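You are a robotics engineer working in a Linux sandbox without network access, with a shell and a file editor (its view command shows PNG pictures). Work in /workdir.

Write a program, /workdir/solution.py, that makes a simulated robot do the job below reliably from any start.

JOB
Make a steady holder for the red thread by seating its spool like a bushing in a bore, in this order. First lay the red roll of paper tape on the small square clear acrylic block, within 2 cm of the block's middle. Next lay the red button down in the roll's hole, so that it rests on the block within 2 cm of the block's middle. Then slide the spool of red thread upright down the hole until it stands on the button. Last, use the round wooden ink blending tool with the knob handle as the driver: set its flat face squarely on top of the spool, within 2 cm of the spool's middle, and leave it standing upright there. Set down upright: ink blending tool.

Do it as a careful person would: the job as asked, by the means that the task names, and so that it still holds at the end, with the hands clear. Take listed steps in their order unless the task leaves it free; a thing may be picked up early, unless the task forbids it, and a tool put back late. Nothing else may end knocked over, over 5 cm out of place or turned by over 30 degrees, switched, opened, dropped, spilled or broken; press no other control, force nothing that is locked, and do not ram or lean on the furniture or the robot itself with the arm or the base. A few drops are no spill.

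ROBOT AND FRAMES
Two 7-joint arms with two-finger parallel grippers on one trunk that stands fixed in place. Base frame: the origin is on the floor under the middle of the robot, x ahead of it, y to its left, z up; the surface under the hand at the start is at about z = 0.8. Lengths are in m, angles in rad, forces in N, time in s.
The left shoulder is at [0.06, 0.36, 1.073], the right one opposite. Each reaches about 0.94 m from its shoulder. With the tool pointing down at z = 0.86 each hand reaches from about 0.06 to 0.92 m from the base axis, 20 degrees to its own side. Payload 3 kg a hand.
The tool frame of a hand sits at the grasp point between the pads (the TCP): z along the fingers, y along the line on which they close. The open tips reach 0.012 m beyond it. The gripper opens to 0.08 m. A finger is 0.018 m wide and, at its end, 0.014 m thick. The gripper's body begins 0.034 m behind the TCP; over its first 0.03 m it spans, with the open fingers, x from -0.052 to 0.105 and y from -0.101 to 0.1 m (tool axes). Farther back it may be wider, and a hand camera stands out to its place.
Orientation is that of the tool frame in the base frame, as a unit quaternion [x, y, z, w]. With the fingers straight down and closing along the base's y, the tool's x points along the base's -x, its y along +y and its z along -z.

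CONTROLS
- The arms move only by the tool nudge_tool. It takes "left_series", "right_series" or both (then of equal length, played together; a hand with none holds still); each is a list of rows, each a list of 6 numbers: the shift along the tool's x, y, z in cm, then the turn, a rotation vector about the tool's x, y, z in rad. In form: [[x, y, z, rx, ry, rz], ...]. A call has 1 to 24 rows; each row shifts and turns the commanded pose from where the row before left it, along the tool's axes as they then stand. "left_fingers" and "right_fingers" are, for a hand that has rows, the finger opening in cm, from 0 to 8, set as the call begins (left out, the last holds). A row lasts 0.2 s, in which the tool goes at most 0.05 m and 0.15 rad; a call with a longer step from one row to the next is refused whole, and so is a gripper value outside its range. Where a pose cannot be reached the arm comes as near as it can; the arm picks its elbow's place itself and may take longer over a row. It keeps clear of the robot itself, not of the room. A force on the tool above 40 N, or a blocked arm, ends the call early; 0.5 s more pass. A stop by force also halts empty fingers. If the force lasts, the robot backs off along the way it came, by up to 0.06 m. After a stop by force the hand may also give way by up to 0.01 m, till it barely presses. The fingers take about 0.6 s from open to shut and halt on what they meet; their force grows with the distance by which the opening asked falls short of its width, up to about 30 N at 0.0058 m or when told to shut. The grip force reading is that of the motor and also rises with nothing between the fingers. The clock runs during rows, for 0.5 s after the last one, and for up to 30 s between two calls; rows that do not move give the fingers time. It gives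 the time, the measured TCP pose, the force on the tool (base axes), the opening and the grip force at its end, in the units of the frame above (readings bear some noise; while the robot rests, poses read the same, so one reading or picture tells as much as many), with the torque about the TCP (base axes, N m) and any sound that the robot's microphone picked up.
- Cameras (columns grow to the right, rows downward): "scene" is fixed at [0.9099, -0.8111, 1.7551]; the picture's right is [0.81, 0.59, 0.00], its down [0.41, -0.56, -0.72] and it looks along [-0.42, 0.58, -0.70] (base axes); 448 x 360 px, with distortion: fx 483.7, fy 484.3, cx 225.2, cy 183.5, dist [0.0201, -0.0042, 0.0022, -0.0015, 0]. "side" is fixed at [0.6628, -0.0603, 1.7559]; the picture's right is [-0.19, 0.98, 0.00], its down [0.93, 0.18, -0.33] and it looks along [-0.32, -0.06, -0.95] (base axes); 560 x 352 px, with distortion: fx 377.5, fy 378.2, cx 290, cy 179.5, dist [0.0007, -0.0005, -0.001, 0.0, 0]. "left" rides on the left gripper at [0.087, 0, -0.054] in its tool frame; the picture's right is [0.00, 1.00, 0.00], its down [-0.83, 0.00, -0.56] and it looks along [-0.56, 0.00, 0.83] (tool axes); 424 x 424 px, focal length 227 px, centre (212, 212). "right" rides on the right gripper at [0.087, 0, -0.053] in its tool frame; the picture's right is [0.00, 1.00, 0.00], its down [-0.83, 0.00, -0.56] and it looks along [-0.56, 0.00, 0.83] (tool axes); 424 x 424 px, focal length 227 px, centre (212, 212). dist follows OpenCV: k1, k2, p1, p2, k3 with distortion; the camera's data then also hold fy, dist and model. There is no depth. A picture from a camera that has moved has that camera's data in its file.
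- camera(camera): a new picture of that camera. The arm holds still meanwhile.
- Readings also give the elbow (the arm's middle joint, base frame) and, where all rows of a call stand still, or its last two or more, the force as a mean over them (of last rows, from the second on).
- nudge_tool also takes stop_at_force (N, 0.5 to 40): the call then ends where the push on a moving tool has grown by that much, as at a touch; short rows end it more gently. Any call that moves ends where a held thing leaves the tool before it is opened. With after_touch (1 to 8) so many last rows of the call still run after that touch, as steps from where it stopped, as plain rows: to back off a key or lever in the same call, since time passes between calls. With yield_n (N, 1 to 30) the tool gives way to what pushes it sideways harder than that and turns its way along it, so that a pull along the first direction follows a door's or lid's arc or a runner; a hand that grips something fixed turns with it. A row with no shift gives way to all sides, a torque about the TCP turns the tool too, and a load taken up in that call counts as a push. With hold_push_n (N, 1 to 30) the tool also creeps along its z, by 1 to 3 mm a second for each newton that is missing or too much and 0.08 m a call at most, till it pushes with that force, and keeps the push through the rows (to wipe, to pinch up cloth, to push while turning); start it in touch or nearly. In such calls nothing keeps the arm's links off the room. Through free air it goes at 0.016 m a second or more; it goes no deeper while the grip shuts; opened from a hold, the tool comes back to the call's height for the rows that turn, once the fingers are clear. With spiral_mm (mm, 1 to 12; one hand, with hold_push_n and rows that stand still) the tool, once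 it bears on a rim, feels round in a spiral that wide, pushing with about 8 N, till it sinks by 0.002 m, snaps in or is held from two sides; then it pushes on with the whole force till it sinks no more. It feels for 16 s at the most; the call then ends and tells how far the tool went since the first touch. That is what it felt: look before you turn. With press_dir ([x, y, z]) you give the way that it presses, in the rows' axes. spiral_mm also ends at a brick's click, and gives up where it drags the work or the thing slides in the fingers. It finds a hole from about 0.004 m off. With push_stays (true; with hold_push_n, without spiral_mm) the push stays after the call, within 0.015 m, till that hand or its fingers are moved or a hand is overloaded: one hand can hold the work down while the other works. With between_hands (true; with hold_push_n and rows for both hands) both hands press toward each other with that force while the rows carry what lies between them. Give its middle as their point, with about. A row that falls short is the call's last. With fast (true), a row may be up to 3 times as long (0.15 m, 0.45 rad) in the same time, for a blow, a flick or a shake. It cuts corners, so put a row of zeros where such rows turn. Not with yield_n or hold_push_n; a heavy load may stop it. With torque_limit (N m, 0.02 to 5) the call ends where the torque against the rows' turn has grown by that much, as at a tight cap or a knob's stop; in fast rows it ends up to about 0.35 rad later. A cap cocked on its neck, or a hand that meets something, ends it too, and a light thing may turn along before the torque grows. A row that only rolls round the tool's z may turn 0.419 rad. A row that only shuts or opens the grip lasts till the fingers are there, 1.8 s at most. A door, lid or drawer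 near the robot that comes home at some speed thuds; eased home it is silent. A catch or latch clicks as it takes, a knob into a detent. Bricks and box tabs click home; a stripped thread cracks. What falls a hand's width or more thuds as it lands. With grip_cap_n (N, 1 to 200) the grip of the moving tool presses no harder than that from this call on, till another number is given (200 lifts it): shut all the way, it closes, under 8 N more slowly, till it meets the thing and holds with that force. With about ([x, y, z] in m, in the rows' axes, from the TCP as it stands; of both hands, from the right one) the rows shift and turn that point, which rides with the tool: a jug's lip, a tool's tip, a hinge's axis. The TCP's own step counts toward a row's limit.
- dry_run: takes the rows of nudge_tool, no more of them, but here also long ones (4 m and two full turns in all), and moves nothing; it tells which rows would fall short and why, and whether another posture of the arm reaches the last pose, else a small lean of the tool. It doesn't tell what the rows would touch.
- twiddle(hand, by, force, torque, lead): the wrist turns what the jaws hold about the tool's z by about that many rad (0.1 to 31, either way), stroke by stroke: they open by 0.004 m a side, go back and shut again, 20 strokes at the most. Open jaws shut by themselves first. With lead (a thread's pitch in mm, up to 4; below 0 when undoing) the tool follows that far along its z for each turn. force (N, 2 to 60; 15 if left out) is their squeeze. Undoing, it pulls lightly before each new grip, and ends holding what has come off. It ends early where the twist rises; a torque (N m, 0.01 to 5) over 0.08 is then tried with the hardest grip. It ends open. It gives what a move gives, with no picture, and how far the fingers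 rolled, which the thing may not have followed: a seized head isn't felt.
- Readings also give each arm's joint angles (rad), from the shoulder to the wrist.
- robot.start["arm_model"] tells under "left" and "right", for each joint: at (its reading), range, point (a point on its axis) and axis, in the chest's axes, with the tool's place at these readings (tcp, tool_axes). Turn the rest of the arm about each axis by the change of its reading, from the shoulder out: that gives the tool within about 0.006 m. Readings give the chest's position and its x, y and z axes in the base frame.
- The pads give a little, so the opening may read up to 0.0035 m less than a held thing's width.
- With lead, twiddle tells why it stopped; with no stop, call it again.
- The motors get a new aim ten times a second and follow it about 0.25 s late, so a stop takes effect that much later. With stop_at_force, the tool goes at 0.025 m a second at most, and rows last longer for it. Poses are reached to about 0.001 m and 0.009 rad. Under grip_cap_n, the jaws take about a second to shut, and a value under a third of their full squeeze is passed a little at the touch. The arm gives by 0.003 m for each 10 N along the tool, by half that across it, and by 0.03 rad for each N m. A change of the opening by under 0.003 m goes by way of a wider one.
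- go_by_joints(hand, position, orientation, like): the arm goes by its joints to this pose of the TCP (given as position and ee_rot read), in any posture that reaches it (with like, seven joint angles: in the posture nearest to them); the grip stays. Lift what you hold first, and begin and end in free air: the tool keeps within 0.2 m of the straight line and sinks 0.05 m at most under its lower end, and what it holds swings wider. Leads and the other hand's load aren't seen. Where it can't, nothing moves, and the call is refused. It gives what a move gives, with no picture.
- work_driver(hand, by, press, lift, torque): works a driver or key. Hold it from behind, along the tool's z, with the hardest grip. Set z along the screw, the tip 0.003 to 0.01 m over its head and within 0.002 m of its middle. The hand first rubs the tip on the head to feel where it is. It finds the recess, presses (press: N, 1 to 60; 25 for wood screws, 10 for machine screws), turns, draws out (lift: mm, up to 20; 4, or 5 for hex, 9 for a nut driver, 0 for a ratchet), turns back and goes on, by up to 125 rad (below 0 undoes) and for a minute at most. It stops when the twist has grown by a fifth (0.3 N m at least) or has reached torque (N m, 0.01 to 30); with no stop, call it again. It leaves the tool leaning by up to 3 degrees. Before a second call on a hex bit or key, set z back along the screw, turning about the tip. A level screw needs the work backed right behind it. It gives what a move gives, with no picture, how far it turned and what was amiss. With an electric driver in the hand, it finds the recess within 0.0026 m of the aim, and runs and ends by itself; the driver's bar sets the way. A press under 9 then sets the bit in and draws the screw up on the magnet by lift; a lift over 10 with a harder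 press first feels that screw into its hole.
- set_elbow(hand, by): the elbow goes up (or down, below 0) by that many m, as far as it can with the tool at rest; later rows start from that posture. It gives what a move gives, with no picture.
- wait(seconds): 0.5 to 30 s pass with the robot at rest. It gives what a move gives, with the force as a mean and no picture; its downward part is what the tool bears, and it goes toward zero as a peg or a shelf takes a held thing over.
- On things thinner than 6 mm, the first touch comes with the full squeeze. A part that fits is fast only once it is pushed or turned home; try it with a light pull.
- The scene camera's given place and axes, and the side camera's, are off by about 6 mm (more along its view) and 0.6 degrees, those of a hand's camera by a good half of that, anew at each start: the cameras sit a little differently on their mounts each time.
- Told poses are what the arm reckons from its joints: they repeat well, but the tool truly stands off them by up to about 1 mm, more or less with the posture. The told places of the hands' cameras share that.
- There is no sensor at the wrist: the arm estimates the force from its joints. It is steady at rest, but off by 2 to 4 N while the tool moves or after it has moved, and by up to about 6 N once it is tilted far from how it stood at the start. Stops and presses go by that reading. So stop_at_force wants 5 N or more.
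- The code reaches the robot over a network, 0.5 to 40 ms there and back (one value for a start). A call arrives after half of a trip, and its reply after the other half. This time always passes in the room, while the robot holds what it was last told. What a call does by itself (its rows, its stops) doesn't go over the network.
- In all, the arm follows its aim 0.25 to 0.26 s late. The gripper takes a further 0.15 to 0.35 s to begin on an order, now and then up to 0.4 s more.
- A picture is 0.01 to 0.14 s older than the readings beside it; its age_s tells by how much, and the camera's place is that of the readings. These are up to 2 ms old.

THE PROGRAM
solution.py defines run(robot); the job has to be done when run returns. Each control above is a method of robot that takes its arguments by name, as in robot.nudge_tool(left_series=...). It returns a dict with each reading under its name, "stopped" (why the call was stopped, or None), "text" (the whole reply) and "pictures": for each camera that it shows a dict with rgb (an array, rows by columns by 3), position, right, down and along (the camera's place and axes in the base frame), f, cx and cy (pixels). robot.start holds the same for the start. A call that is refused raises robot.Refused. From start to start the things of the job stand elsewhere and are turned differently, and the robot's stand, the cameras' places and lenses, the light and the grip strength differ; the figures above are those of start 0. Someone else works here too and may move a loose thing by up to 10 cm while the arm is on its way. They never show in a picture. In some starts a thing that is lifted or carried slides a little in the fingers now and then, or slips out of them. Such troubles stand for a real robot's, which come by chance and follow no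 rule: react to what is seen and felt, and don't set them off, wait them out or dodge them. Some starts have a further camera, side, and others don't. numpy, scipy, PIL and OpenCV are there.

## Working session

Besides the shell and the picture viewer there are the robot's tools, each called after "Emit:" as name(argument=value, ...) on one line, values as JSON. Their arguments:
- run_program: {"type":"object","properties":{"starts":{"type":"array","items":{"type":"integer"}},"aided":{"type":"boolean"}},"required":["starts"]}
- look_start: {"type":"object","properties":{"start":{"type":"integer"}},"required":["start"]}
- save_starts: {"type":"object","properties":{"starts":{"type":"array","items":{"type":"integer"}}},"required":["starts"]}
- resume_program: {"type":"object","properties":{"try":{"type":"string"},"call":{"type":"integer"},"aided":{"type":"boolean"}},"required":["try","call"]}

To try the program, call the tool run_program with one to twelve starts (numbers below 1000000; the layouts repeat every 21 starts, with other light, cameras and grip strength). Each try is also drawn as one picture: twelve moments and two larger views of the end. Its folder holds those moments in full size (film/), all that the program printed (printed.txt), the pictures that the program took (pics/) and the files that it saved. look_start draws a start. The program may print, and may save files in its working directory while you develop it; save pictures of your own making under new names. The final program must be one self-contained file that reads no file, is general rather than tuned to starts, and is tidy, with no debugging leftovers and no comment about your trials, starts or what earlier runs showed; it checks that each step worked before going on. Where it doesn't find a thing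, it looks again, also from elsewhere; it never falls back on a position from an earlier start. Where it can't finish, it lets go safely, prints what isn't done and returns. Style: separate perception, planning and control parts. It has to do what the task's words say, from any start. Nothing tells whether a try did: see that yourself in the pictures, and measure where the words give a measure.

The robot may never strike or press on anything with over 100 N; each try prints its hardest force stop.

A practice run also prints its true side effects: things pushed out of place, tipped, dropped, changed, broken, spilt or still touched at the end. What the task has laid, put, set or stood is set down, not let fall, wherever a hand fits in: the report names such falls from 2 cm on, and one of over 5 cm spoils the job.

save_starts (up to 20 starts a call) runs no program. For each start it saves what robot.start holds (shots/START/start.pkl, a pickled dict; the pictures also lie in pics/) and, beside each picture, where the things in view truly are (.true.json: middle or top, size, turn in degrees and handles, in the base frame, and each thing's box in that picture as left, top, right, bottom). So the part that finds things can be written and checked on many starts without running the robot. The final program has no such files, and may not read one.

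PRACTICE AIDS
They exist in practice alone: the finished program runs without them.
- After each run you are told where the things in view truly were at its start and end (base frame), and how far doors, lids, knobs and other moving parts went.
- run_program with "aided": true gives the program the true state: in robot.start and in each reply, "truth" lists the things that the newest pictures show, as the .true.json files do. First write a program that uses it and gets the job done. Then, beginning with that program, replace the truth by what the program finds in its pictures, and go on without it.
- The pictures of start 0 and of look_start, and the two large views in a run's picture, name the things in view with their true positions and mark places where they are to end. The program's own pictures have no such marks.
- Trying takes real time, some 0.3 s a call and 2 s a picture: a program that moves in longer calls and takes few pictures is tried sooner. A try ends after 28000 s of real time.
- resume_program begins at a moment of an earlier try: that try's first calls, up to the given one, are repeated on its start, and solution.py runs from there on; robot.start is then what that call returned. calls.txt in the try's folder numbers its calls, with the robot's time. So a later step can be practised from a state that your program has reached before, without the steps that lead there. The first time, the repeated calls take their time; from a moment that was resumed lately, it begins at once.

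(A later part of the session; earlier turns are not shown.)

Emit:
run_program(starts=[145,146,147,148,149,150,151,152,153,154], aided=true)

```text
start 145: the program ran to its end; ended at 393 s after 204 calls; force stops 0; side effects: none; picture: runs/069_start145/film.png
truly, at the start (base frame, m): red paper tape roll middle [0.397, -0.197, 0.807], turned -78.0 degrees; small acrylic block middle [0.662, -0.058, 0.809], turned -75.0 degrees; button middle [0.515, -0.376, 0.802], turned -1.0 degrees; thread spool middle [0.545, 0.051, 0.821], turned -8.0 degrees; ink blending tool middle [0.333, -0.061, 0.832], turned 94.0 degrees; button middle [0.505, -0.25, 0.802], turned -90.0 degrees; large acrylic block middle [0.605, 0.225, 0.806], turned -82.0 degrees; fine-tip glue bottle middle [0.505, -0.45, 0.812], turned -90.0 degrees; teal sparkle pen middle [0.577, -0.415, 0.806], turned 92.0 degrees; glue nozzle middle [0.545, -0.45, 0.812], turned -90.0 degrees; silver sparkle pen middle [0.614, -0.418, 0.806], turned 95.0 degrees; medium silver snowflake middle [0.677, -0.048, 0.804], turned -88.0 degrees; small silver snowflake middle [0.719, -0.017, 0.804], turned -67.0 degrees; cream note card middle [0.705, 0.225, 0.8], turned -87.0 degrees; teal pen cap middle [0.579, -0.47, 0.806], turned 92.0 degrees; gold sparkle pen middle [0.651, -0.422, 0.806], turned 98.0 degrees
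truly, at the end (base frame, m): red paper tape roll middle [0.664, -0.06, 0.823], turned -142.0 degrees; small acrylic block middle [0.663, -0.058, 0.809], turned -74.0 degrees; button middle [0.664, -0.06, 0.816], turned 119.0 degrees; thread spool middle [0.664, -0.06, 0.839], turned 65.0 degrees; ink blending tool middle [0.663, -0.06, 0.893], turned 162.0 degrees; fine-tip glue bottle middle [0.505, -0.45, 0.812], turned -90.0 degrees; art brush middle [0.565, 0.57, 0.805], turned -88.0 degrees; glue nozzle middle [0.545, -0.45, 0.812], turned -90.0 degrees; medium snowflake die middle [0.595, -0.575, 0.8], turned -90.0 degrees; gold glitter card middle [0.595, -0.68, 0.8], turned -86.0 degrees; die press crank middle [0.697, -0.695, 0.926], turned to 0.0 degrees (shut 0.0, open 1440.0); teal pen cap middle [0.579, -0.47, 0.806], turned 92.0 degrees; red square card middle [0.595, -0.785, 0.8], turned -93.0 degrees; silver pen cap middle [0.619, -0.474, 0.806], turned 95.0 degrees
truly, parts that move: die press crank turns from 0 (shut) to 1440 (open) degrees: 0 at the start, 0 to 0 on the way, 0 at the end
The thread holder is built.
cpu 44

start 146: the program ran to its end; ended at 611 s after 268 calls; force stops 0; side effects: none; picture: runs/069_start146/film.png
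truly, at the start (base frame, m): red paper tape roll middle [0.523, 0.022, 0.807], turned 57.0 degrees; small acrylic block middle [0.662, -0.058, 0.809], turned -75.0 degrees; button middle [0.334, -0.269, 0.802], turned -61.0 degrees; thread spool middle [0.466, 0.257, 0.821], turned -55.0 degrees; ink blending tool middle [0.375, 0.042, 0.832], turned 149.0 degrees; button middle [0.505, -0.25, 0.802], turned -90.0 degrees; large acrylic block middle [0.605, 0.225, 0.806], turned -82.0 degrees; white background card middle [0.62, 0.35, 0.8], turned -94.0 degrees; teal sparkle pen middle [0.577, -0.414, 0.806], turned 92.0 degrees; medium silver snowflake middle [0.677, -0.047, 0.804], turned -88.0 degrees; cream note card middle [0.705, 0.225, 0.8], turned -87.0 degrees; silver sparkle pen middle [0.614, -0.418, 0.806], turned 95.0 degrees; fine-tip glue bottle middle [0.505, -0.45, 0.812], turned -90.0 degrees; large silver snowflake middle [0.734, -0.084, 0.804], turned -33.0 degrees; glue nozzle middle [0.545, -0.45, 0.812], turned -90.0 degrees; white card panel middle [0.718, -0.055, 0.804], turned -129.0 degrees
truly, at the end (base frame, m): red paper tape roll middle [0.664, -0.062, 0.822], turned -50.0 degrees; small acrylic block middle [0.663, -0.058, 0.809], turned -76.0 degrees; button middle [0.665, -0.061, 0.816], turned 157.0 degrees; thread spool middle [0.664, -0.062, 0.839], turned 157.0 degrees; ink blending tool middle [0.665, -0.06, 0.893], turned 68.0 degrees; fine-tip glue bottle middle [0.505, -0.45, 0.812], turned -90.0 degrees; art brush middle [0.565, 0.57, 0.805], turned -88.0 degrees; glue nozzle middle [0.545, -0.45, 0.812], turned -90.0 degrees; medium snowflake die middle [0.595, -0.575, 0.8], turned -90.0 degrees; gold glitter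 card middle [0.595, -0.68, 0.8], turned -86.0 degrees; die press crank middle [0.697, -0.695, 0.926], turned to 0.0 degrees (shut 0.0, open 1440.0); teal pen cap middle [0.579, -0.47, 0.806], turned 92.0 degrees; red square card middle [0.595, -0.785, 0.8], turned -93.0 degrees
truly, parts that move: die press crank turns from 0 (shut) to 1440 (open) degrees: 0 at the start, 0 to 0 on the way, 0 at the end
Trouble: the red button slipped out of the fingers
Trouble: the thread spool slipped out of the fingers
The thread holder is built.
cpu 136

start 147: the program ran to its end; ended at 425 s after 219 calls; force stops 0; side effects: none; picture: runs/069_start147/film.png
truly, at the start (base frame, m): red paper tape roll middle [0.353, -0.225, 0.807], turned -166.0 degrees; small acrylic block middle [0.662, -0.058, 0.809], turned -75.0 degrees; button middle [0.532, -0.38, 0.802], turned 92.0 degrees; thread spool middle [0.443, 0.155, 0.821], turned 37.0 degrees; ink blending tool middle [0.366, 0.137, 0.832], turned 111.0 degrees; large acrylic block middle [0.605, 0.225, 0.806], turned -82.0 degrees; cream note card middle [0.705, 0.225, 0.8], turned -87.0 degrees; teal sparkle pen middle [0.577, -0.415, 0.806], turned 92.0 degrees; silver sparkle pen middle [0.614, -0.418, 0.806], turned 95.0 degrees; white background card middle [0.62, 0.35, 0.8], turned -94.0 degrees; gold sparkle pen middle [0.651, -0.422, 0.806], turned 98.0 degrees; button middle [0.505, -0.25, 0.802], turned -90.0 degrees; glue nozzle middle [0.545, -0.45, 0.812], turned -90.0 degrees; wax picker middle [0.685, -0.397, 0.804], turned -3.0 degrees; fine-tip glue bottle middle [0.505, -0.45, 0.812], turned -90.0 degrees; teal pen cap middle [0.579, -0.47, 0.806], turned 92.0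 degrees
truly, at the end (base frame, m): red paper tape roll middle [0.662, -0.058, 0.823], turned 136.0 degrees; small acrylic block middle [0.662, -0.058, 0.809], turned -75.0 degrees; button middle [0.663, -0.059, 0.816], turned -134.0 degrees; thread spool middle [0.662, -0.058, 0.839], turned -35.0 degrees; ink blending tool middle [0.661, -0.06, 0.893], turned 167.0 degrees; fine-tip glue bottle middle [0.505, -0.45, 0.812], turned -90.0 degrees; glue nozzle middle [0.545, -0.45, 0.812], turned -90.0 degrees; medium snowflake die middle [0.595, -0.575, 0.8], turned -90.0 degrees; gold glitter card middle [0.595, -0.68, 0.8], turned -86.0 degrees; die press crank middle [0.697, -0.695, 0.926], turned to 0.0 degrees (shut 0.0, open 1440.0); teal pen cap middle [0.579, -0.47, 0.806], turned 92.0 degrees; red square card middle [0.595, -0.785, 0.8], turned -93.0 degrees; silver pen cap middle [0.619, -0.474, 0.806], turned 95.0 degrees
truly, parts that move: die press crank turns from 0 (shut) to 1440 (open) degrees: 0 at the start, 0 to 0 on the way, 0 at the end
Trouble: the tape roll slipped out of the fingers
The thread holder is built.
cpu 44

start 148: the program ran to its end; ended at 428 s after 217 calls; force stops 0; side effects: none; picture: runs/069_start148/film.png
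truly, at the start (base frame, m): red paper tape roll middle [0.504, 0.103, 0.807], turned 57.0 degrees; small acrylic block middle [0.712, -0.058, 0.809], turned -75.0 degrees; button middle [0.538, -0.299, 0.802], turned 146.0 degrees; thread spool middle [0.565, 0.101, 0.821], turned 139.0 degrees; ink blending tool middle [0.43, 0.1, 0.832], turned 153.0 degrees; button middle [0.555, -0.25, 0.802], turned -90.0 degrees; teal sparkle pen middle [0.627, -0.415, 0.806], turned 92.0 degrees; silver sparkle pen middle [0.664, -0.418, 0.806], turned 95.0 degrees; gold sparkle pen middle [0.701, -0.422, 0.806], turned 98.0 degrees; wax picker middle [0.735, -0.397, 0.804], turned -3.0 degrees; large acrylic block middle [0.655, 0.225, 0.806], turned -82.0 degrees; glue nozzle middle [0.595, -0.45, 0.812], turned -90.0 degrees; fine-tip glue bottle middle [0.555, -0.45, 0.812], turned -90.0 degrees; teal pen cap middle [0.629, -0.47, 0.806], turned 92.0 degrees; white background card middle [0.67, 0.35, 0.8], turned -94.0 degrees; silver pen cap middle [0.669, -0.474, 0.806], turned 95.0 degrees
truly, at the end (base frame, m): red paper tape roll middle [0.711, -0.064, 0.823], turned -10.0 degrees; small acrylic block middle [0.713, -0.059, 0.809], turned -75.0 degrees; button middle [0.712, -0.062, 0.816], turned -107.0 degrees; thread spool middle [0.711, -0.064, 0.839], turned 179.0 degrees; ink blending tool middle [0.71, -0.063, 0.893], turned -146.0 degrees; fine-tip glue bottle middle [0.555, -0.45, 0.812], turned -90.0 degrees; glue nozzle middle [0.595, -0.45, 0.812], turned -90.0 degrees
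The thread holder is built.
cpu 47

start 149: the program ran to its end; ended at 323 s after 170 calls; force stops 0; side effects: none; picture: runs/069_start149/film.png
truly, at the start (base frame, m): red paper tape roll middle [0.4, -0.046, 0.807], turned 141.0 degrees; small acrylic block middle [0.712, -0.108, 0.809], turned -75.0 degrees; button middle [0.516, -0.231, 0.802], turned 168.0 degrees; thread spool middle [0.578, 0.019, 0.821], turned -139.0 degrees; ink blending tool middle [0.464, 0.059, 0.832], turned -160.0 degrees; large acrylic block middle [0.655, 0.175, 0.806], turned -82.0 degrees; cream note card middle [0.755, 0.175, 0.8], turned -87.0 degrees; white background card middle [0.67, 0.3, 0.8], turned -94.0 degrees; button middle [0.555, -0.3, 0.802], turned -90.0 degrees; teal sparkle pen middle [0.627, -0.465, 0.806], turned 92.0 degrees; silver sparkle pen middle [0.664, -0.468, 0.806], turned 95.0 degrees; blue ink pad lid middle [0.855, 0.175, 0.812], turned -95.0 degrees; noel stamp middle [0.835, 0.27, 0.813], turned -100.0 degrees; blue ink pad middle [0.855, 0.175, 0.807], turned -95.0 degrees; gold sparkle pen middle [0.701, -0.472, 0.806], turned 98.0 degrees; glue nozzle middle [0.595, -0.5, 0.812], turned -90.0 degrees
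truly, at the end (base frame, m): red paper tape roll middle [0.713, -0.108, 0.822], turned -140.0 degrees; small acrylic block middle [0.712, -0.108, 0.809], turned -75.0 degrees; button middle [0.713, -0.108, 0.816], turned -97.0 degrees; thread spool middle [0.713, -0.108, 0.839], turned -131.0 degrees; ink blending tool middle [0.712, -0.109, 0.893], turned -96.0 degrees; fine-tip glue bottle middle [0.555, -0.5, 0.812], turned -90.0 degrees; glue nozzle middle [0.595, -0.5, 0.812], turned -90.0 degrees; teal pen cap middle [0.629, -0.52, 0.806], turned 92.0 degrees; medium snowflake die middle [0.645, -0.625, 0.8], turned -90.0 degrees
truly, parts that move: star punch button slides from 0 (shut) to 8 (open) mm: -0 at the start, -0 to -0 on the way, -0 at the end
The thread holder is built.
cpu 44

start 150: the program ran to its end; ended at 462 s after 240 calls; force stops 0; side effects: none; picture: runs/069_start150/film.png
truly, at the start (base frame, m): red paper tape roll middle [0.476, -0.167, 0.807], turned -82.0 degrees; small acrylic block middle [0.712, -0.008, 0.809], turned -75.0 degrees; button middle [0.416, -0.197, 0.802], turned 38.0 degrees; thread spool middle [0.588, 0.353, 0.821], turned -23.0 degrees; ink blending tool middle [0.462, 0.05, 0.832], turned -61.0 degrees; button middle [0.555, -0.2, 0.802], turned -90.0 degrees; large acrylic block middle [0.655, 0.275, 0.806], turned -82.0 degrees; medium silver snowflake middle [0.727, 0.003, 0.804], turned -88.0 degrees; white background card middle [0.67, 0.4, 0.8], turned -94.0 degrees; large silver snowflake middle [0.784, -0.034, 0.804], turned -33.0 degrees; white card panel middle [0.768, -0.005, 0.804], turned -129.0 degrees; grid paper pad middle [0.774, -0.011, 0.802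], turned -90.0 degrees; teal sparkle pen middle [0.627, -0.364, 0.806], turned 92.0 degrees; silver sparkle pen middle [0.664, -0.368, 0.806], turned 95.0 degrees; gold sparkle pen middle [0.701, -0.372, 0.806], turned 98.0 degrees; wax picker middle [0.735, -0.347, 0.804], turned -3.0 degrees
truly, at the end (base frame, m): red paper tape roll middle [0.713, -0.013, 0.822], turned 93.0 degrees; small acrylic block middle [0.713, -0.009, 0.809], turned -73.0 degrees; button middle [0.715, -0.012, 0.816], turned -16.0 degrees; thread spool middle [0.713, -0.013, 0.839], turned -150.0 degrees; ink blending tool middle [0.713, -0.013, 0.893], turned -147.0 degrees; fine-tip glue bottle middle [0.555, -0.4, 0.812], turned -90.0 degrees; gold glitter card middle [0.645, -0.63, 0.8], turned -86.0 degrees
truly, parts that move: star punch button slides from 0 (shut) to 8 (open) mm: -0 at the start, -0 to -0 on the way, -0 at the end
Trouble: the tape roll slipped out of the fingers
The thread holder is built.
cpu 51

start 151: the program ran to its end; ended at 443 s after 221 calls; force stops 0; side effects: none; picture: runs/069_start151/film.png
truly, at the start (base frame, m): red paper tape roll middle [0.398, 0.093, 0.807], turned 136.0 degrees; small acrylic block middle [0.712, -0.058, 0.809], turned -75.0 degrees; button middle [0.407, -0.238, 0.802], turned -174.0 degrees; thread spool middle [0.533, 0.273, 0.821], turned 40.0 degrees; ink blending tool middle [0.479, 0.078, 0.832], turned -40.0 degrees; button middle [0.555, -0.25, 0.802], turned -90.0 degrees; large acrylic block middle [0.655, 0.225, 0.806], turned -82.0 degrees; medium silver snowflake middle [0.727, -0.047, 0.804], turned -88.0 degrees; white background card middle [0.67, 0.35, 0.8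], turned -94.0 degrees; white card panel middle [0.768, -0.055, 0.804], turned -129.0 degrees; grid paper pad middle [0.774, -0.061, 0.802], turned -90.0 degrees; small silver snowflake middle [0.769, -0.017, 0.804], turned -67.0 degrees; large silver snowflake middle [0.784, -0.084, 0.804], turned -33.0 degrees
truly, at the end (base frame, m): red paper tape roll middle [0.711, -0.061, 0.823], turned -154.0 degrees; small acrylic block middle [0.712, -0.058, 0.809], turned -74.0 degrees; button middle [0.712, -0.06, 0.816], turned -78.0 degrees; thread spool middle [0.711, -0.061, 0.839], turned -73.0 degrees; ink blending tool middle [0.71, -0.06, 0.893], turned 31.0 degrees; fine-tip glue bottle middle [0.555, -0.45, 0.812], turned -90.0 degrees; art brush middle [0.615, 0.57, 0.805], turned -88.0 degrees; glue nozzle middle [0.595, -0.45, 0.812], turned -90.0 degrees
truly, parts that move: star punch button slides from 0 (shut) to 8 (open) mm: -0 at the start, -0 to -0 on the way, -0 at the end; die press crank turns from 0 (shut) to 1440 (open) degrees: 0 at the start, 0 to 0 on the way, 0 at the end
The thread holder is built.
cpu 47

start 152: the program ran to its end; ended at 380 s after 195 calls; force stops 0; side effects: none; picture: runs/069_start152/film.png
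truly, at the start (base frame, m): red paper tape roll middle [0.449, -0.205, 0.807], turned 91.0 degrees; small acrylic block middle [0.612, -0.058, 0.809], turned -75.0 degrees; button middle [0.493, -0.133, 0.802], turned 178.0 degrees; thread spool middle [0.467, 0.376, 0.821], turned -129.0 degrees; ink blending tool middle [0.441, -0.08, 0.832], turned 130.0 degrees; button middle [0.455, -0.25, 0.802], turned -90.0 degrees; medium silver snowflake middle [0.627, -0.048, 0.804], turned -88.0 degrees; large silver snowflake middle [0.684, -0.084, 0.804], turned -33.0 degrees; white card panel middle [0.668, -0.055, 0.804], turned -129.0 degrees; grid paper pad middle [0.674, -0.061, 0.802], turned -90.0 degrees; large acrylic block middle [0.555, 0.225, 0.806], turned -82.0 degrees; small silver snowflake middle [0.669, -0.017, 0.804], turned -67.0 degrees; white background card middle [0.57, 0.35, 0.8], turned -94.0 degrees; teal sparkle pen middle [0.527, -0.415, 0.806], turned 92.0 degrees; silver sparkle pen middle [0.564, -0.418, 0.806], turned 95.0 degrees; aqua snowflake middle [0.781, -0.228, 0.817], turned -77.0 degrees
truly, at the end (base frame, m): red paper tape roll middle [0.613, -0.06, 0.822], turned -177.0 degrees; small acrylic block middle [0.612, -0.058, 0.809], turned -75.0 degrees; button middle [0.613, -0.059, 0.816], turned 28.0 degrees; thread spool middle [0.613, -0.06, 0.839], turned 102.0 degrees; ink blending tool middle [0.613, -0.059, 0.893], turned 51.0 degrees; fine-tip glue bottle middle [0.455, -0.45, 0.812], turned -90.0 degrees; art brush middle [0.515, 0.57, 0.805], turned -88.0 degrees; die press crank middle [0.647, -0.695, 0.926], turned to 0.0 degrees (shut 0.0, open 1440.0); glue nozzle middle [0.495, -0.45, 0.812], turned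 -90.0 degrees; medium snowflake die middle [0.545, -0.575, 0.8], turned -90.0 degrees; gold glitter card middle [0.545, -0.68, 0.8], turned -86.0 degrees; teal pen cap middle [0.529, -0.47, 0.806], turned 92.0 degrees; red square card middle [0.545, -0.785, 0.8], turned -93.0 degrees; powdered gift tag middle [0.6, 0.65, 0.8], turned -96.0 degrees; silver pen cap middle [0.569, -0.474, 0.806], turned 95.0 degrees; teal sparkle pen middle [0.527, -0.415, 0.806], turned 92.0 degrees
truly, parts that move: third advent drawer slides from 0 (shut) to 92 (open) mm: 0 at the start, 0 to 0 on the way, 0 at the end; second advent drawer slides from 0 (shut) to 92 (open) mm: 0 at the start, 0 to 0 on the way, 0 at the end; die press crank turns from 0 (shut) to 1440 (open) degrees: 0 at the start, 0 to 0 on the way, 0 at the end; star punch button slides from 0 (shut) to 8 (open) mm: -0 at the start, -0 to -0 on the way, -0 at the end
The thread holder is built.
cpu 45

start 153: the program ran to its end; ended at 359 s after 182 calls; force stops 0; side effects: none; picture: runs/069_start153/film.png
truly, at the start (base frame, m): red paper tape roll middle [0.317, -0.061, 0.807], turned 175.0 degrees; small acrylic block middle [0.612, -0.058, 0.809], turned -75.0 degrees; button middle [0.274, -0.264, 0.802], turned 49.0 degrees; thread spool middle [0.362, 0.291, 0.821], turned -41.0 degrees; ink blending tool middle [0.389, 0.189, 0.832], turned 159.0 degrees; medium silver snowflake middle [0.627, -0.048, 0.804], turned -88.0 degrees; white card panel middle [0.668, -0.055, 0.804], turned -129.0 degrees; large silver snowflake middle [0.684, -0.084, 0.804], turned -33.0 degrees; grid paper pad middle [0.674, -0.061, 0.802], turned -90.0 degrees; small silver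 snowflake middle [0.669, -0.017, 0.804], turned -67.0 degrees; white background card middle [0.57, 0.35, 0.8], turned -94.0 degrees; large acrylic block middle [0.555, 0.225, 0.806], turned -82.0 degrees; button middle [0.455, -0.25, 0.802], turned -90.0 degrees; cream note card middle [0.655, 0.225, 0.8], turned -87.0 degrees; aqua snowflake middle [0.781, -0.228, 0.817], turned -77.0 degrees; noel stamp middle [0.735, 0.32, 0.813], turned -100.0 degrees
truly, at the end (base frame, m): red paper tape roll middle [0.616, -0.059, 0.823], turned 109.0 degrees; small acrylic block middle [0.613, -0.058, 0.809], turned -74.0 degrees; button middle [0.615, -0.06, 0.816], turned -6.0 degrees; thread spool middle [0.616, -0.059, 0.839], turned -170.0 degrees; ink blending tool middle [0.616, -0.059, 0.893], turned -142.0 degrees; fine-tip glue bottle middle [0.455, -0.45, 0.812], turned -90.0 degrees; art brush middle [0.515, 0.57, 0.805], turned -88.0 degrees; die press crank middle [0.647, -0.695, 0.926], turned to 0.0 degrees (shut 0.0, open 1440.0); glue nozzle middle [0.495, -0.45, 0.812], turned -90.0 degrees; medium snowflake die middle [0.545, -0.575, 0.8], turned -90.0 degrees; gold glitter card middle [0.545, -0.68, 0.8], turned -86.0 degrees; teal pen cap middle [0.529, -0.47, 0.806], turned 92.0 degrees; red square card middle [0.545, -0.785, 0.8], turned -93.0 degrees; silver pen cap middle [0.569, -0.474, 0.806], turned 95.0 degrees; powdered gift tag middle [0.6, 0.65, 0.8], turned -96.0 degrees; teal sparkle pen middle [0.527, -0.415, 0.806], turned 92.0 degrees
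truly, parts that move: third advent drawer slides from 0 (shut) to 92 (open) mm: 0 at the start, 0 to 0 on the way, 0 at the end; second advent drawer slides from 0 (shut) to 92 (open) mm: 0 at the start, 0 to 0 on the way, 0 at the end; star punch button slides from 0 (shut) to 8 (open) mm: -0 at the start, -0 to -0 on the way, -0 at the end; die press crank turns from 0 (shut) to 1440 (open) degrees: 0 at the start, 0 to 0 on the way, 0 at the end
The thread holder is built.
cpu 39

start 154: the program ran to its end; ended at 706 s after 321 calls; force stops 0; side effects: none; picture: runs/069_start154/film.png
truly, at the start (base frame, m): red paper tape roll middle [0.598, 0.025, 0.807], turned 89.0 degrees; small acrylic block middle [0.862, 0.042, 0.809], turned -75.0 degrees; button middle [0.57, -0.231, 0.802], turned 48.0 degrees; thread spool middle [0.627, 0.212, 0.821], turned -163.0 degrees; ink blending tool middle [0.536, 0.088, 0.832], turned -68.0 degrees; fine-tip glue bottle middle [0.705, -0.35, 0.812], turned -90.0 degrees; button middle [0.705, -0.15, 0.802], turned -90.0 degrees; glue nozzle middle [0.745, -0.35, 0.812], turned -90.0 degrees; teal sparkle pen middle [0.777, -0.315, 0.806], turned 92.0 degrees; teal pen cap middle [0.779, -0.37, 0.806], turned 92.0 degrees; silver sparkle pen middle [0.814, -0.318, 0.806], turned 95.0 degrees; large acrylic block middle [0.805, 0.325, 0.806], turned -82.0 degrees; silver pen cap middle [0.819, -0.374, 0.806], turned 95.0 degrees; gold sparkle pen middle [0.851, -0.322, 0.806], turned 98.0 degrees; white background card middle [0.82, 0.45, 0.8], turned -94.0 degrees; gold pen cap middle [0.858, -0.377, 0.806], turned 98.0 degrees
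truly, at the end (base frame, m): red paper tape roll middle [0.866, 0.037, 0.823], turned -79.0 degrees; small acrylic block middle [0.864, 0.041, 0.809], turned -74.0 degrees; button middle [0.866, 0.038, 0.816], turned -104.0 degrees; thread spool middle [0.866, 0.037, 0.839], turned 38.0 degrees; ink blending tool middle [0.866, 0.037, 0.893], turned -45.0 degrees
Trouble: the thread spool slipped out of the fingers
Trouble: the thread spool slipped out of the fingers
Trouble: the thread spool does not stand in the roll after the push
The thread holder is built.
cpu 113
```

```bash
cd /workdir; for s in 145 149; do echo == $s; grep -E "PRESS|fit_sunk" runs/069_start$s/debug.txt | sed "s/[()',]//g" | cut -c1-170; sed -n '/fit_sunk/,$p' runs/069_start$s/debug.txt | grep TRUE; done; for s in 146 147 148 150 151 152 153 154; do echo == $s $(grep -c PRESS runs/069_start$s/debug.txt); grep -E "fit_sunk" runs/069_start$s/debug.txt | cut -c1-170;  grep "TRUE roll" runs/069_start$s/debug.txt | tail -2; done
```

```text
== 145
  PRESS push a0 travel 0.3 F [0.0 0.0 7.0] w 0.0141 roll [0.664 -0.061 0.822] 0 spool [0.664 -0.061 0.85] 0 tool [0.664 -0.061 0.904] 1
  PRESS push a0 travel 0.5 F [-0.0 0.0 11.0] w 0.0141 roll [0.664 -0.061 0.822] 0 spool [0.664 -0.061 0.85] 1 tool [0.664 -0.06 0.904] 1
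  PRESS push a0 travel 0.9 F [0.0 0.0 16.0] w 0.0138 roll [0.664 -0.061 0.821] 0 spool [0.664 -0.061 0.85] 1 tool [0.665 -0.061 0.903] 1
  PRESS push a0 travel 3.2 F [-0.0 0.0 17.0] w 0.0128 roll [0.664 -0.061 0.821] 1 spool [0.664 -0.061 0.849] 1 tool [0.664 -0.061 0.903] 1
  PRESS push a0 travel 3.6 F [-0.0 0.0 21.0] w 0.0128 roll [0.664 -0.061 0.821] 1 spool [0.664 -0.061 0.849] 2 tool [0.665 -0.06 0.903] 1
  PRESS push a0 travel 4.1 F [1.0 1.0 26.0] w 0.0128 roll [0.664 -0.061 0.821] 1 spool [0.664 -0.061 0.849] 2 tool [0.664 -0.06 0.903] 1
  PRESS push a0 travel 4.3 F [-1.0 1.0 29.0] w 0.0128 roll [0.664 -0.061 0.821] 1 spool [0.664 -0.061 0.849] 2 tool [0.665 -0.06 0.902] 1
  PRESS push a0 travel 4.4 F [-0.0 1.0 33.0] w 0.0128 roll [0.664 -0.062 0.821] 1 spool [0.664 -0.061 0.849] 2 tool [0.664 -0.06 0.902] 1
  PRESS push a0 travel 4.6 F [-0.0 1.0 32.0] w 0.0128 roll [0.664 -0.062 0.821] 1 spool [0.664 -0.061 0.848] 2 tool [0.664 -0.06 0.902] 1
  PRESS rock a2 travel 5.0 F [0.0 1.0 32.0] w 0.0128 roll [0.664 -0.062 0.821] 1 spool [0.663 -0.062 0.848] 2 tool [0.661 -0.062 0.901] 2
  PRESS rock a4 travel 7.0 F [2.0 0.0 31.0] w 0.0128 roll [0.663 -0.062 0.821] 1 spool [0.662 -0.062 0.846] 4 tool [0.658 -0.064 0.899] 4
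  PRESS rock a6 travel 8.7 F [0.0 1.0 28.0] w 0.0128 roll [0.663 -0.062 0.821] 1 spool [0.661 -0.063 0.844] 6 tool [0.655 -0.065 0.897] 6
  PRESS rock a4 travel 10.3 F [-1.0 -0.0 30.0] w 0.0128 roll [0.663 -0.062 0.821] 1 spool [0.662 -0.062 0.842] 4 tool [0.657 -0.064 0.896] 4
  PRESS rock a2 travel 11.9 F [-1.0 -1.0 31.0] w 0.0128 roll [0.664 -0.062 0.821] 1 spool [0.663 -0.062 0.841] 2 tool [0.66 -0.063 0.895] 2
  PRESS rock a0 travel 13.4 F [-0.0 1.0 29.0] w 0.0128 roll [0.664 -0.062 0.821] 1 spool [0.664 -0.062 0.839] 0 tool [0.663 -0.062 0.893] 0
  PRESS push a0 travel 14.4 F [0.0 1.0 30.0] w 0.0128 roll [0.664 -0.062 0.821] 1 spool [0.664 -0.062 0.838] 0 tool [0.663 -0.062 0.892] 0
  PRESS push a0 travel 14.7 F [-0.0 0.0 32.0] w 0.0128 roll [0.664 -0.062 0.821] 1 spool [0.664 -0.062 0.838] 0 tool [0.663 -0.062 0.892] 0
  PRESS rock a2 travel 14.8 F [-1.0 0.0 34.0] w 0.0128 roll [0.664 -0.062 0.821] 1 spool [0.664 -0.062 0.838] 1 tool [0.664 -0.064 0.892] 1
  PRESS rock a0 travel 15.2 F [0.0 -1.0 32.0] w 0.0128 roll [0.664 -0.062 0.821] 1 spool [0.664 -0.062 0.838] 0 tool [0.663 -0.062 0.892] 0
  PRESS push a0 travel 15.2 F [0.0 -2.0 33.0] w 0.0128 roll [0.664 -0.062 0.821] 1 spool [0.664 -0.062 0.838] 0 tool [0.663 -0.062 0.892] 0
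  PRESS rock a2 travel 14.8 F [-1.0 -0.0 36.0] w 0.0128 roll [0.664 -0.061 0.821] 0 spool [0.665 -0.061 0.838] 1 tool [0.665 -0.061 0.892] 2
  PRESS rock a0 travel 15.0 F [2.0 0.0 33.0] w 0.0128 roll [0.664 -0.062 0.821] 1 spool [0.664 -0.062 0.838] 0 tool [0.663 -0.062 0.892] 0
  PRESS push a0 travel 15.0 F [1.0 0.0 34.0] w 0.0128 roll [0.663 -0.062 0.821] 1 spool [0.663 -0.062 0.838] 0 tool [0.663 -0.062 0.892] 0
  > fit_sunk [tape roll[664.4 -59.9 813.2]s0.95 thread spool[664.3 -59.6 816.7]s0.99 sunk11.5] 
      TRUE tool [ 0.663 -0.06   0.893] 0
== 149
  PRESS push a0 travel 0.3 F [-2.0 1.0 7.0] w 0.0143 roll [0.714 -0.109 0.822] 0 spool [0.714 -0.109 0.85] 1 tool [0.715 -0.108 0.904] 1
  PRESS push a0 travel 0.6 F [-1.0 1.0 10.0] w 0.0143 roll [0.714 -0.109 0.822] 0 spool [0.714 -0.109 0.85] 1 tool [0.714 -0.108 0.904] 1
  PRESS push a0 travel 2.5 F [0.0 -0.0 12.0] w 0.0136 roll [0.714 -0.109 0.821] 0 spool [0.714 -0.109 0.85] 1 tool [0.715 -0.108 0.904] 1
  PRESS push a0 travel 3.8 F [-0.0 1.0 15.0] w 0.0129 roll [0.714 -0.109 0.821] 1 spool [0.713 -0.11 0.849] 1 tool [0.715 -0.108 0.903] 1
  PRESS push a0 travel 4.1 F [-1.0 2.0 19.0] w 0.0129 roll [0.714 -0.109 0.821] 1 spool [0.714 -0.109 0.849] 2 tool [0.715 -0.108 0.903] 1
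  PRESS push a0 travel 4.4 F [1.0 0.0 22.0] w 0.0129 roll [0.714 -0.109 0.821] 1 spool [0.713 -0.109 0.849] 2 tool [0.715 -0.108 0.903] 1
  PRESS push a0 travel 4.8 F [-0.0 3.0 27.0] w 0.0129 roll [0.713 -0.11 0.821] 2 spool [0.714 -0.109 0.849] 2 tool [0.715 -0.108 0.902] 1
  PRESS push a0 travel 5.1 F [-0.0 3.0 31.0] w 0.0129 roll [0.713 -0.11 0.821] 2 spool [0.714 -0.11 0.848] 2 tool [0.715 -0.108 0.902] 1
  PRESS push a0 travel 6.0 F [1.0 1.0 29.0] w 0.0129 roll [0.713 -0.11 0.821] 1 spool [0.713 -0.109 0.847] 1 tool [0.714 -0.108 0.901] 1
  PRESS push a0 travel 7.6 F [0.0 2.0 29.0] w 0.0129 roll [0.713 -0.11 0.821] 1 spool [0.713 -0.11 0.846] 1 tool [0.714 -0.109 0.9] 1
  PRESS push a0 travel 8.8 F [1.0 1.0 30.0] w 0.0129 roll [0.713 -0.11 0.821] 1 spool [0.713 -0.11 0.845] 1 tool [0.714 -0.109 0.898] 1
  PRESS push a0 travel 10.1 F [-0.0 2.0 31.0] w 0.0129 roll [0.713 -0.11 0.821] 1 spool [0.713 -0.11 0.843] 1 tool [0.714 -0.109 0.897] 1
  PRESS push a0 travel 11.5 F [2.0 1.0 31.0] w 0.0129 roll [0.713 -0.11 0.821] 1 spool [0.713 -0.11 0.842] 1 tool [0.713 -0.109 0.896] 1
  PRESS push a0 travel 12.9 F [0.0 2.0 31.0] w 0.0129 roll [0.713 -0.11 0.821] 1 spool [0.713 -0.11 0.841] 0 tool [0.713 -0.109 0.894] 0
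  PRESS push a0 travel 14.1 F [0.0 3.0 31.0] w 0.0129 roll [0.713 -0.11 0.821] 1 spool [0.713 -0.11 0.839] 1 tool [0.713 -0.109 0.893] 1
  PRESS push a0 travel 15.2 F [-1.0 4.0 30.0] w 0.0129 roll [0.713 -0.11 0.821] 1 spool [0.713 -0.11 0.838] 0 tool [0.713 -0.109 0.892] 0
  PRESS rock a2 travel 15.4 F [1.0 2.0 31.0] w 0.0129 roll [0.712 -0.11 0.821] 1 spool [0.712 -0.11 0.838] 2 tool [0.71 -0.11 0.892] 2
  PRESS rock a0 travel 15.5 F [-4.0 0.0 34.0] w 0.0129 roll [0.713 -0.11 0.821] 0 spool [0.713 -0.11 0.838] 0 tool [0.713 -0.109 0.892] 0
  PRESS push a0 travel 15.5 F [-2.0 0.0 33.0] w 0.0129 roll [0.713 -0.11 0.821] 0 spool [0.713 -0.11 0.838] 0 tool [0.713 -0.109 0.892] 0
  > fit_sunk [tape roll[712.8 -108.6 813.5]s0.93 thread spool[712.7 -108.5 818.3]s0.99 sunk10.2] 
      TRUE roll [ 0.713 -0.108  0.822] 0
      TRUE tool [ 0.712 -0.109  0.893] 0
== 146 21
  > fit_sunk [tape roll[665.1, -60.9, 813.7]s0.91, thread spool[665.0, -61.1, 818.4]s0.99 sunk10.2] 
      TRUE roll [ 0.665 -0.062  0.823] 0
      TRUE roll [ 0.664 -0.062  0.822] 0
== 147 22
  > fit_sunk [tape roll[662.6, -59.1, 813.7]s0.96, thread spool[662.1, -59.0, 817.2]s0.99 sunk11.5] 
      TRUE roll [ 0.662 -0.058  0.823] 1
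      TRUE roll [ 0.662 -0.058  0.823] 0
== 148 19
  > fit_sunk [tape roll[711.0, -63.1, 813.0]s0.93, thread spool[710.6, -62.9, 816.5]s0.99 sunk11.5] 
      TRUE roll [ 0.711 -0.063  0.823] 1
      TRUE roll [ 0.711 -0.064  0.823] 0
== 150 21
  > fit_sunk [tape roll[713.9, -13.2, 813.6]s0.93, thread spool[713.7, -13.3, 818.4]s0.99 sunk10.2] 
      TRUE roll [ 0.714 -0.013  0.823] 1
      TRUE roll [ 0.713 -0.013  0.822] 0
== 151 19
  > fit_sunk [tape roll[711.2, -61.5, 814.0]s0.95, thread spool[711.0, -61.4, 818.8]s0.99 sunk10.2] 
      TRUE roll [ 0.713 -0.06   0.822] 0
      TRUE roll [ 0.711 -0.061  0.823] 0
== 152 20
  > fit_sunk [tape roll[612.7, -59.6, 813.4]s0.92, thread spool[612.5, -59.7, 818.2]s1.00 sunk10.2] 
      TRUE roll [ 0.613 -0.06   0.823] 1
      TRUE roll [ 0.613 -0.06   0.822] 0
== 153 20
  > fit_sunk [tape roll[615.7, -58.9, 813.6]s0.95, thread spool[615.7, -58.6, 817.1]s0.99 sunk11.5] 
      TRUE roll [ 0.615 -0.06   0.822] 0
      TRUE roll [ 0.616 -0.059  0.823] 0
== 154 22
  > fit_sunk [tape roll[865.1, 36.6, 813.8]s0.93, thread spool[864.6, 37.0, 816.0]s0.00 sunk12.8] 
  > fit_sunk [tape roll[864.2, 36.4, 813.8]s0.93, thread spool[862.1, 36.6, 823.7]s0.67 sunk5.1] 
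  > fit_sunk [tape roll[864.0, 36.7, 813.8]s0.93, thread spool[863.9, 38.6, 825.0]s0.00 sunk3.8] 
  > fit_sunk [tape roll[864.4, 36.8, 813.8]s0.93, thread spool[864.6, 36.5, 817.3]s0.99 sunk11.5] 
      TRUE roll [0.865 0.037 0.823] 1
      TRUE roll [0.866 0.037 0.823] 1
```

```bash
cd /workdir; grep -E "PRESS|fit_sunk|Trouble" runs/069_start154/debug.txt | sed "s/[()',]//g" | cut -c1-170; for s in 145 146 147 148 149 150 151 152 153 154; do stat -c '%y %n' runs/069_start$s/debug.txt | cut -c12-19,36-; done; nproc; uptime
```

```text
Trouble: the thread spool slipped out of the fingers
Trouble: the thread spool slipped out of the fingers
  PRESS push a0 travel 0.2 F [-1.0 1.0 5.0] w 0.0159 roll [0.864 0.039 0.822] 0 spool [0.864 0.039 0.85] 0 tool [0.864 0.039 0.904] 0
  PRESS push a0 travel 0.5 F [-0.0 1.0 9.0] w 0.0159 roll [0.864 0.039 0.822] 0 spool [0.864 0.039 0.85] 0 tool [0.864 0.039 0.904] 0
  PRESS push a0 travel 1.1 F [-1.0 1.0 13.0] w 0.0159 roll [0.864 0.039 0.821] 0 spool [0.864 0.039 0.85] 0 tool [0.864 0.039 0.903] 0
  PRESS push a0 travel 1.3 F [-1.0 1.0 15.0] w 0.0159 roll [0.864 0.039 0.821] 1 spool [0.864 0.039 0.849] 1 tool [0.863 0.039 0.903] 0
  PRESS push a0 travel 5.2 F [-2.0 2.0 14.0] w 0.0136 roll [0.864 0.039 0.821] 1 spool [0.864 0.039 0.849] 2 tool [0.862 0.04 0.903] 2
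  PRESS push a0 travel 5.5 F [-3.0 2.0 17.0] w 0.0136 roll [0.865 0.039 0.821] 1 spool [0.864 0.039 0.849] 3 tool [0.862 0.041 0.903] 2
  PRESS push a0 travel 5.8 F [-3.0 2.0 21.0] w 0.0136 roll [0.865 0.039 0.821] 1 spool [0.864 0.039 0.849] 3 tool [0.862 0.04 0.903] 2
  PRESS push a0 travel 6.3 F [-4.0 2.0 26.0] w 0.0133 roll [0.865 0.038 0.821] 0 spool [0.865 0.039 0.849] 3 tool [0.862 0.04 0.902] 3
  PRESS push a0 travel 6.8 F [-3.0 2.0 28.0] w 0.0133 roll [0.866 0.038 0.821] 1 spool [0.865 0.039 0.848] 4 tool [0.862 0.041 0.902] 3
  PRESS push a0 travel 6.9 F [-2.0 3.0 32.0] w 0.0133 roll [0.866 0.038 0.821] 1 spool [0.865 0.038 0.848] 4 tool [0.862 0.041 0.902] 3
  PRESS push a0 travel 7.7 F [-0.0 1.0 31.0] w 0.0133 roll [0.866 0.038 0.821] 1 spool [0.865 0.039 0.848] 5 tool [0.862 0.041 0.901] 4
  PRESS push a0 travel 9.2 F [1.0 2.0 31.0] w 0.0131 roll [0.866 0.038 0.821] 1 spool [0.865 0.039 0.846] 4 tool [0.861 0.041 0.9] 4
  PRESS push a0 travel 10.4 F [1.0 1.0 31.0] w 0.0131 roll [0.866 0.038 0.821] 1 spool [0.865 0.039 0.845] 4 tool [0.861 0.041 0.898] 4
  PRESS push a0 travel 11.9 F [0.0 2.0 30.0] w 0.0131 roll [0.866 0.038 0.821] 1 spool [0.865 0.038 0.843] 4 tool [0.861 0.041 0.897] 4
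  PRESS push a0 travel 13.5 F [-2.0 2.0 30.0] w 0.0131 roll [0.866 0.038 0.821] 1 spool [0.865 0.038 0.842] 4 tool [0.861 0.041 0.895] 4
  PRESS push a0 travel 15.0 F [-1.0 0.0 29.0] w 0.0131 roll [0.866 0.038 0.821] 1 spool [0.865 0.038 0.841] 4 tool [0.861 0.041 0.894] 4
  PRESS rock a2 travel 16.5 F [-1.0 0.0 29.0] w 0.0131 roll [0.866 0.038 0.821] 1 spool [0.865 0.038 0.839] 4 tool [0.86 0.039 0.892] 5
  PRESS rock a0 travel 17.4 F [-0.0 0.0 31.0] w 0.0131 roll [0.866 0.037 0.821] 1 spool [0.865 0.038 0.838] 4 tool [0.86 0.04 0.892] 4
  PRESS push a0 travel 17.5 F [-1.0 -0.0 32.0] w 0.0131 roll [0.866 0.037 0.821] 1 spool [0.865 0.038 0.838] 3 tool [0.861 0.04 0.892] 4
  PRESS rock a2 travel 17.5 F [-3.0 -1.0 31.0] w 0.0131 roll [0.867 0.037 0.821] 0 spool [0.866 0.038 0.838] 2 tool [0.863 0.04 0.892] 2
  PRESS rock a0 travel 17.3 F [-1.0 -0.0 35.0] w 0.0131 roll [0.866 0.038 0.821] 2 spool [0.865 0.038 0.838] 3 tool [0.86 0.041 0.892] 4
  PRESS push a0 travel 17.3 F [-2.0 -0.0 33.0] w 0.0131 roll [0.866 0.038 0.821] 2 spool [0.865 0.038 0.838] 3 tool [0.861 0.041 0.892] 4
  > fit_sunk [tape roll[865.1 36.6 813.8]s0.93 thread spool[864.6 37.0 816.0]s0.00 sunk12.8] 
  > fit_sunk [tape roll[864.2 36.4 813.8]s0.93 thread spool[862.1 36.6 823.7]s0.67 sunk5.1] 
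  > fit_sunk [tape roll[864.0 36.7 813.8]s0.93 thread spool[863.9 38.6 825.0]s0.00 sunk3.8] 
Trouble: the thread spool does not stand in the roll after the push
  > fit_sunk [tape roll[864.4 36.8 813.8]s0.93 thread spool[864.6 36.5 817.3]s0.99 sunk11.5] 
10:37:14 runs/069_start145/debug.txt
10:42:47 runs/069_start146/debug.txt
10:38:53 runs/069_start147/debug.txt
10:38:58 runs/069_start148/debug.txt
10:36:08 runs/069_start149/debug.txt
10:40:44 runs/069_start150/debug.txt
10:39:05 runs/069_start151/debug.txt
10:37:40 runs/069_start152/debug.txt
10:37:14 runs/069_start153/debug.txt
10:46:30 runs/069_start154/debug.txt
2
 10:48:01 up 22:23,  0 users,  load average: 0.29, 0.22, 0.62
```

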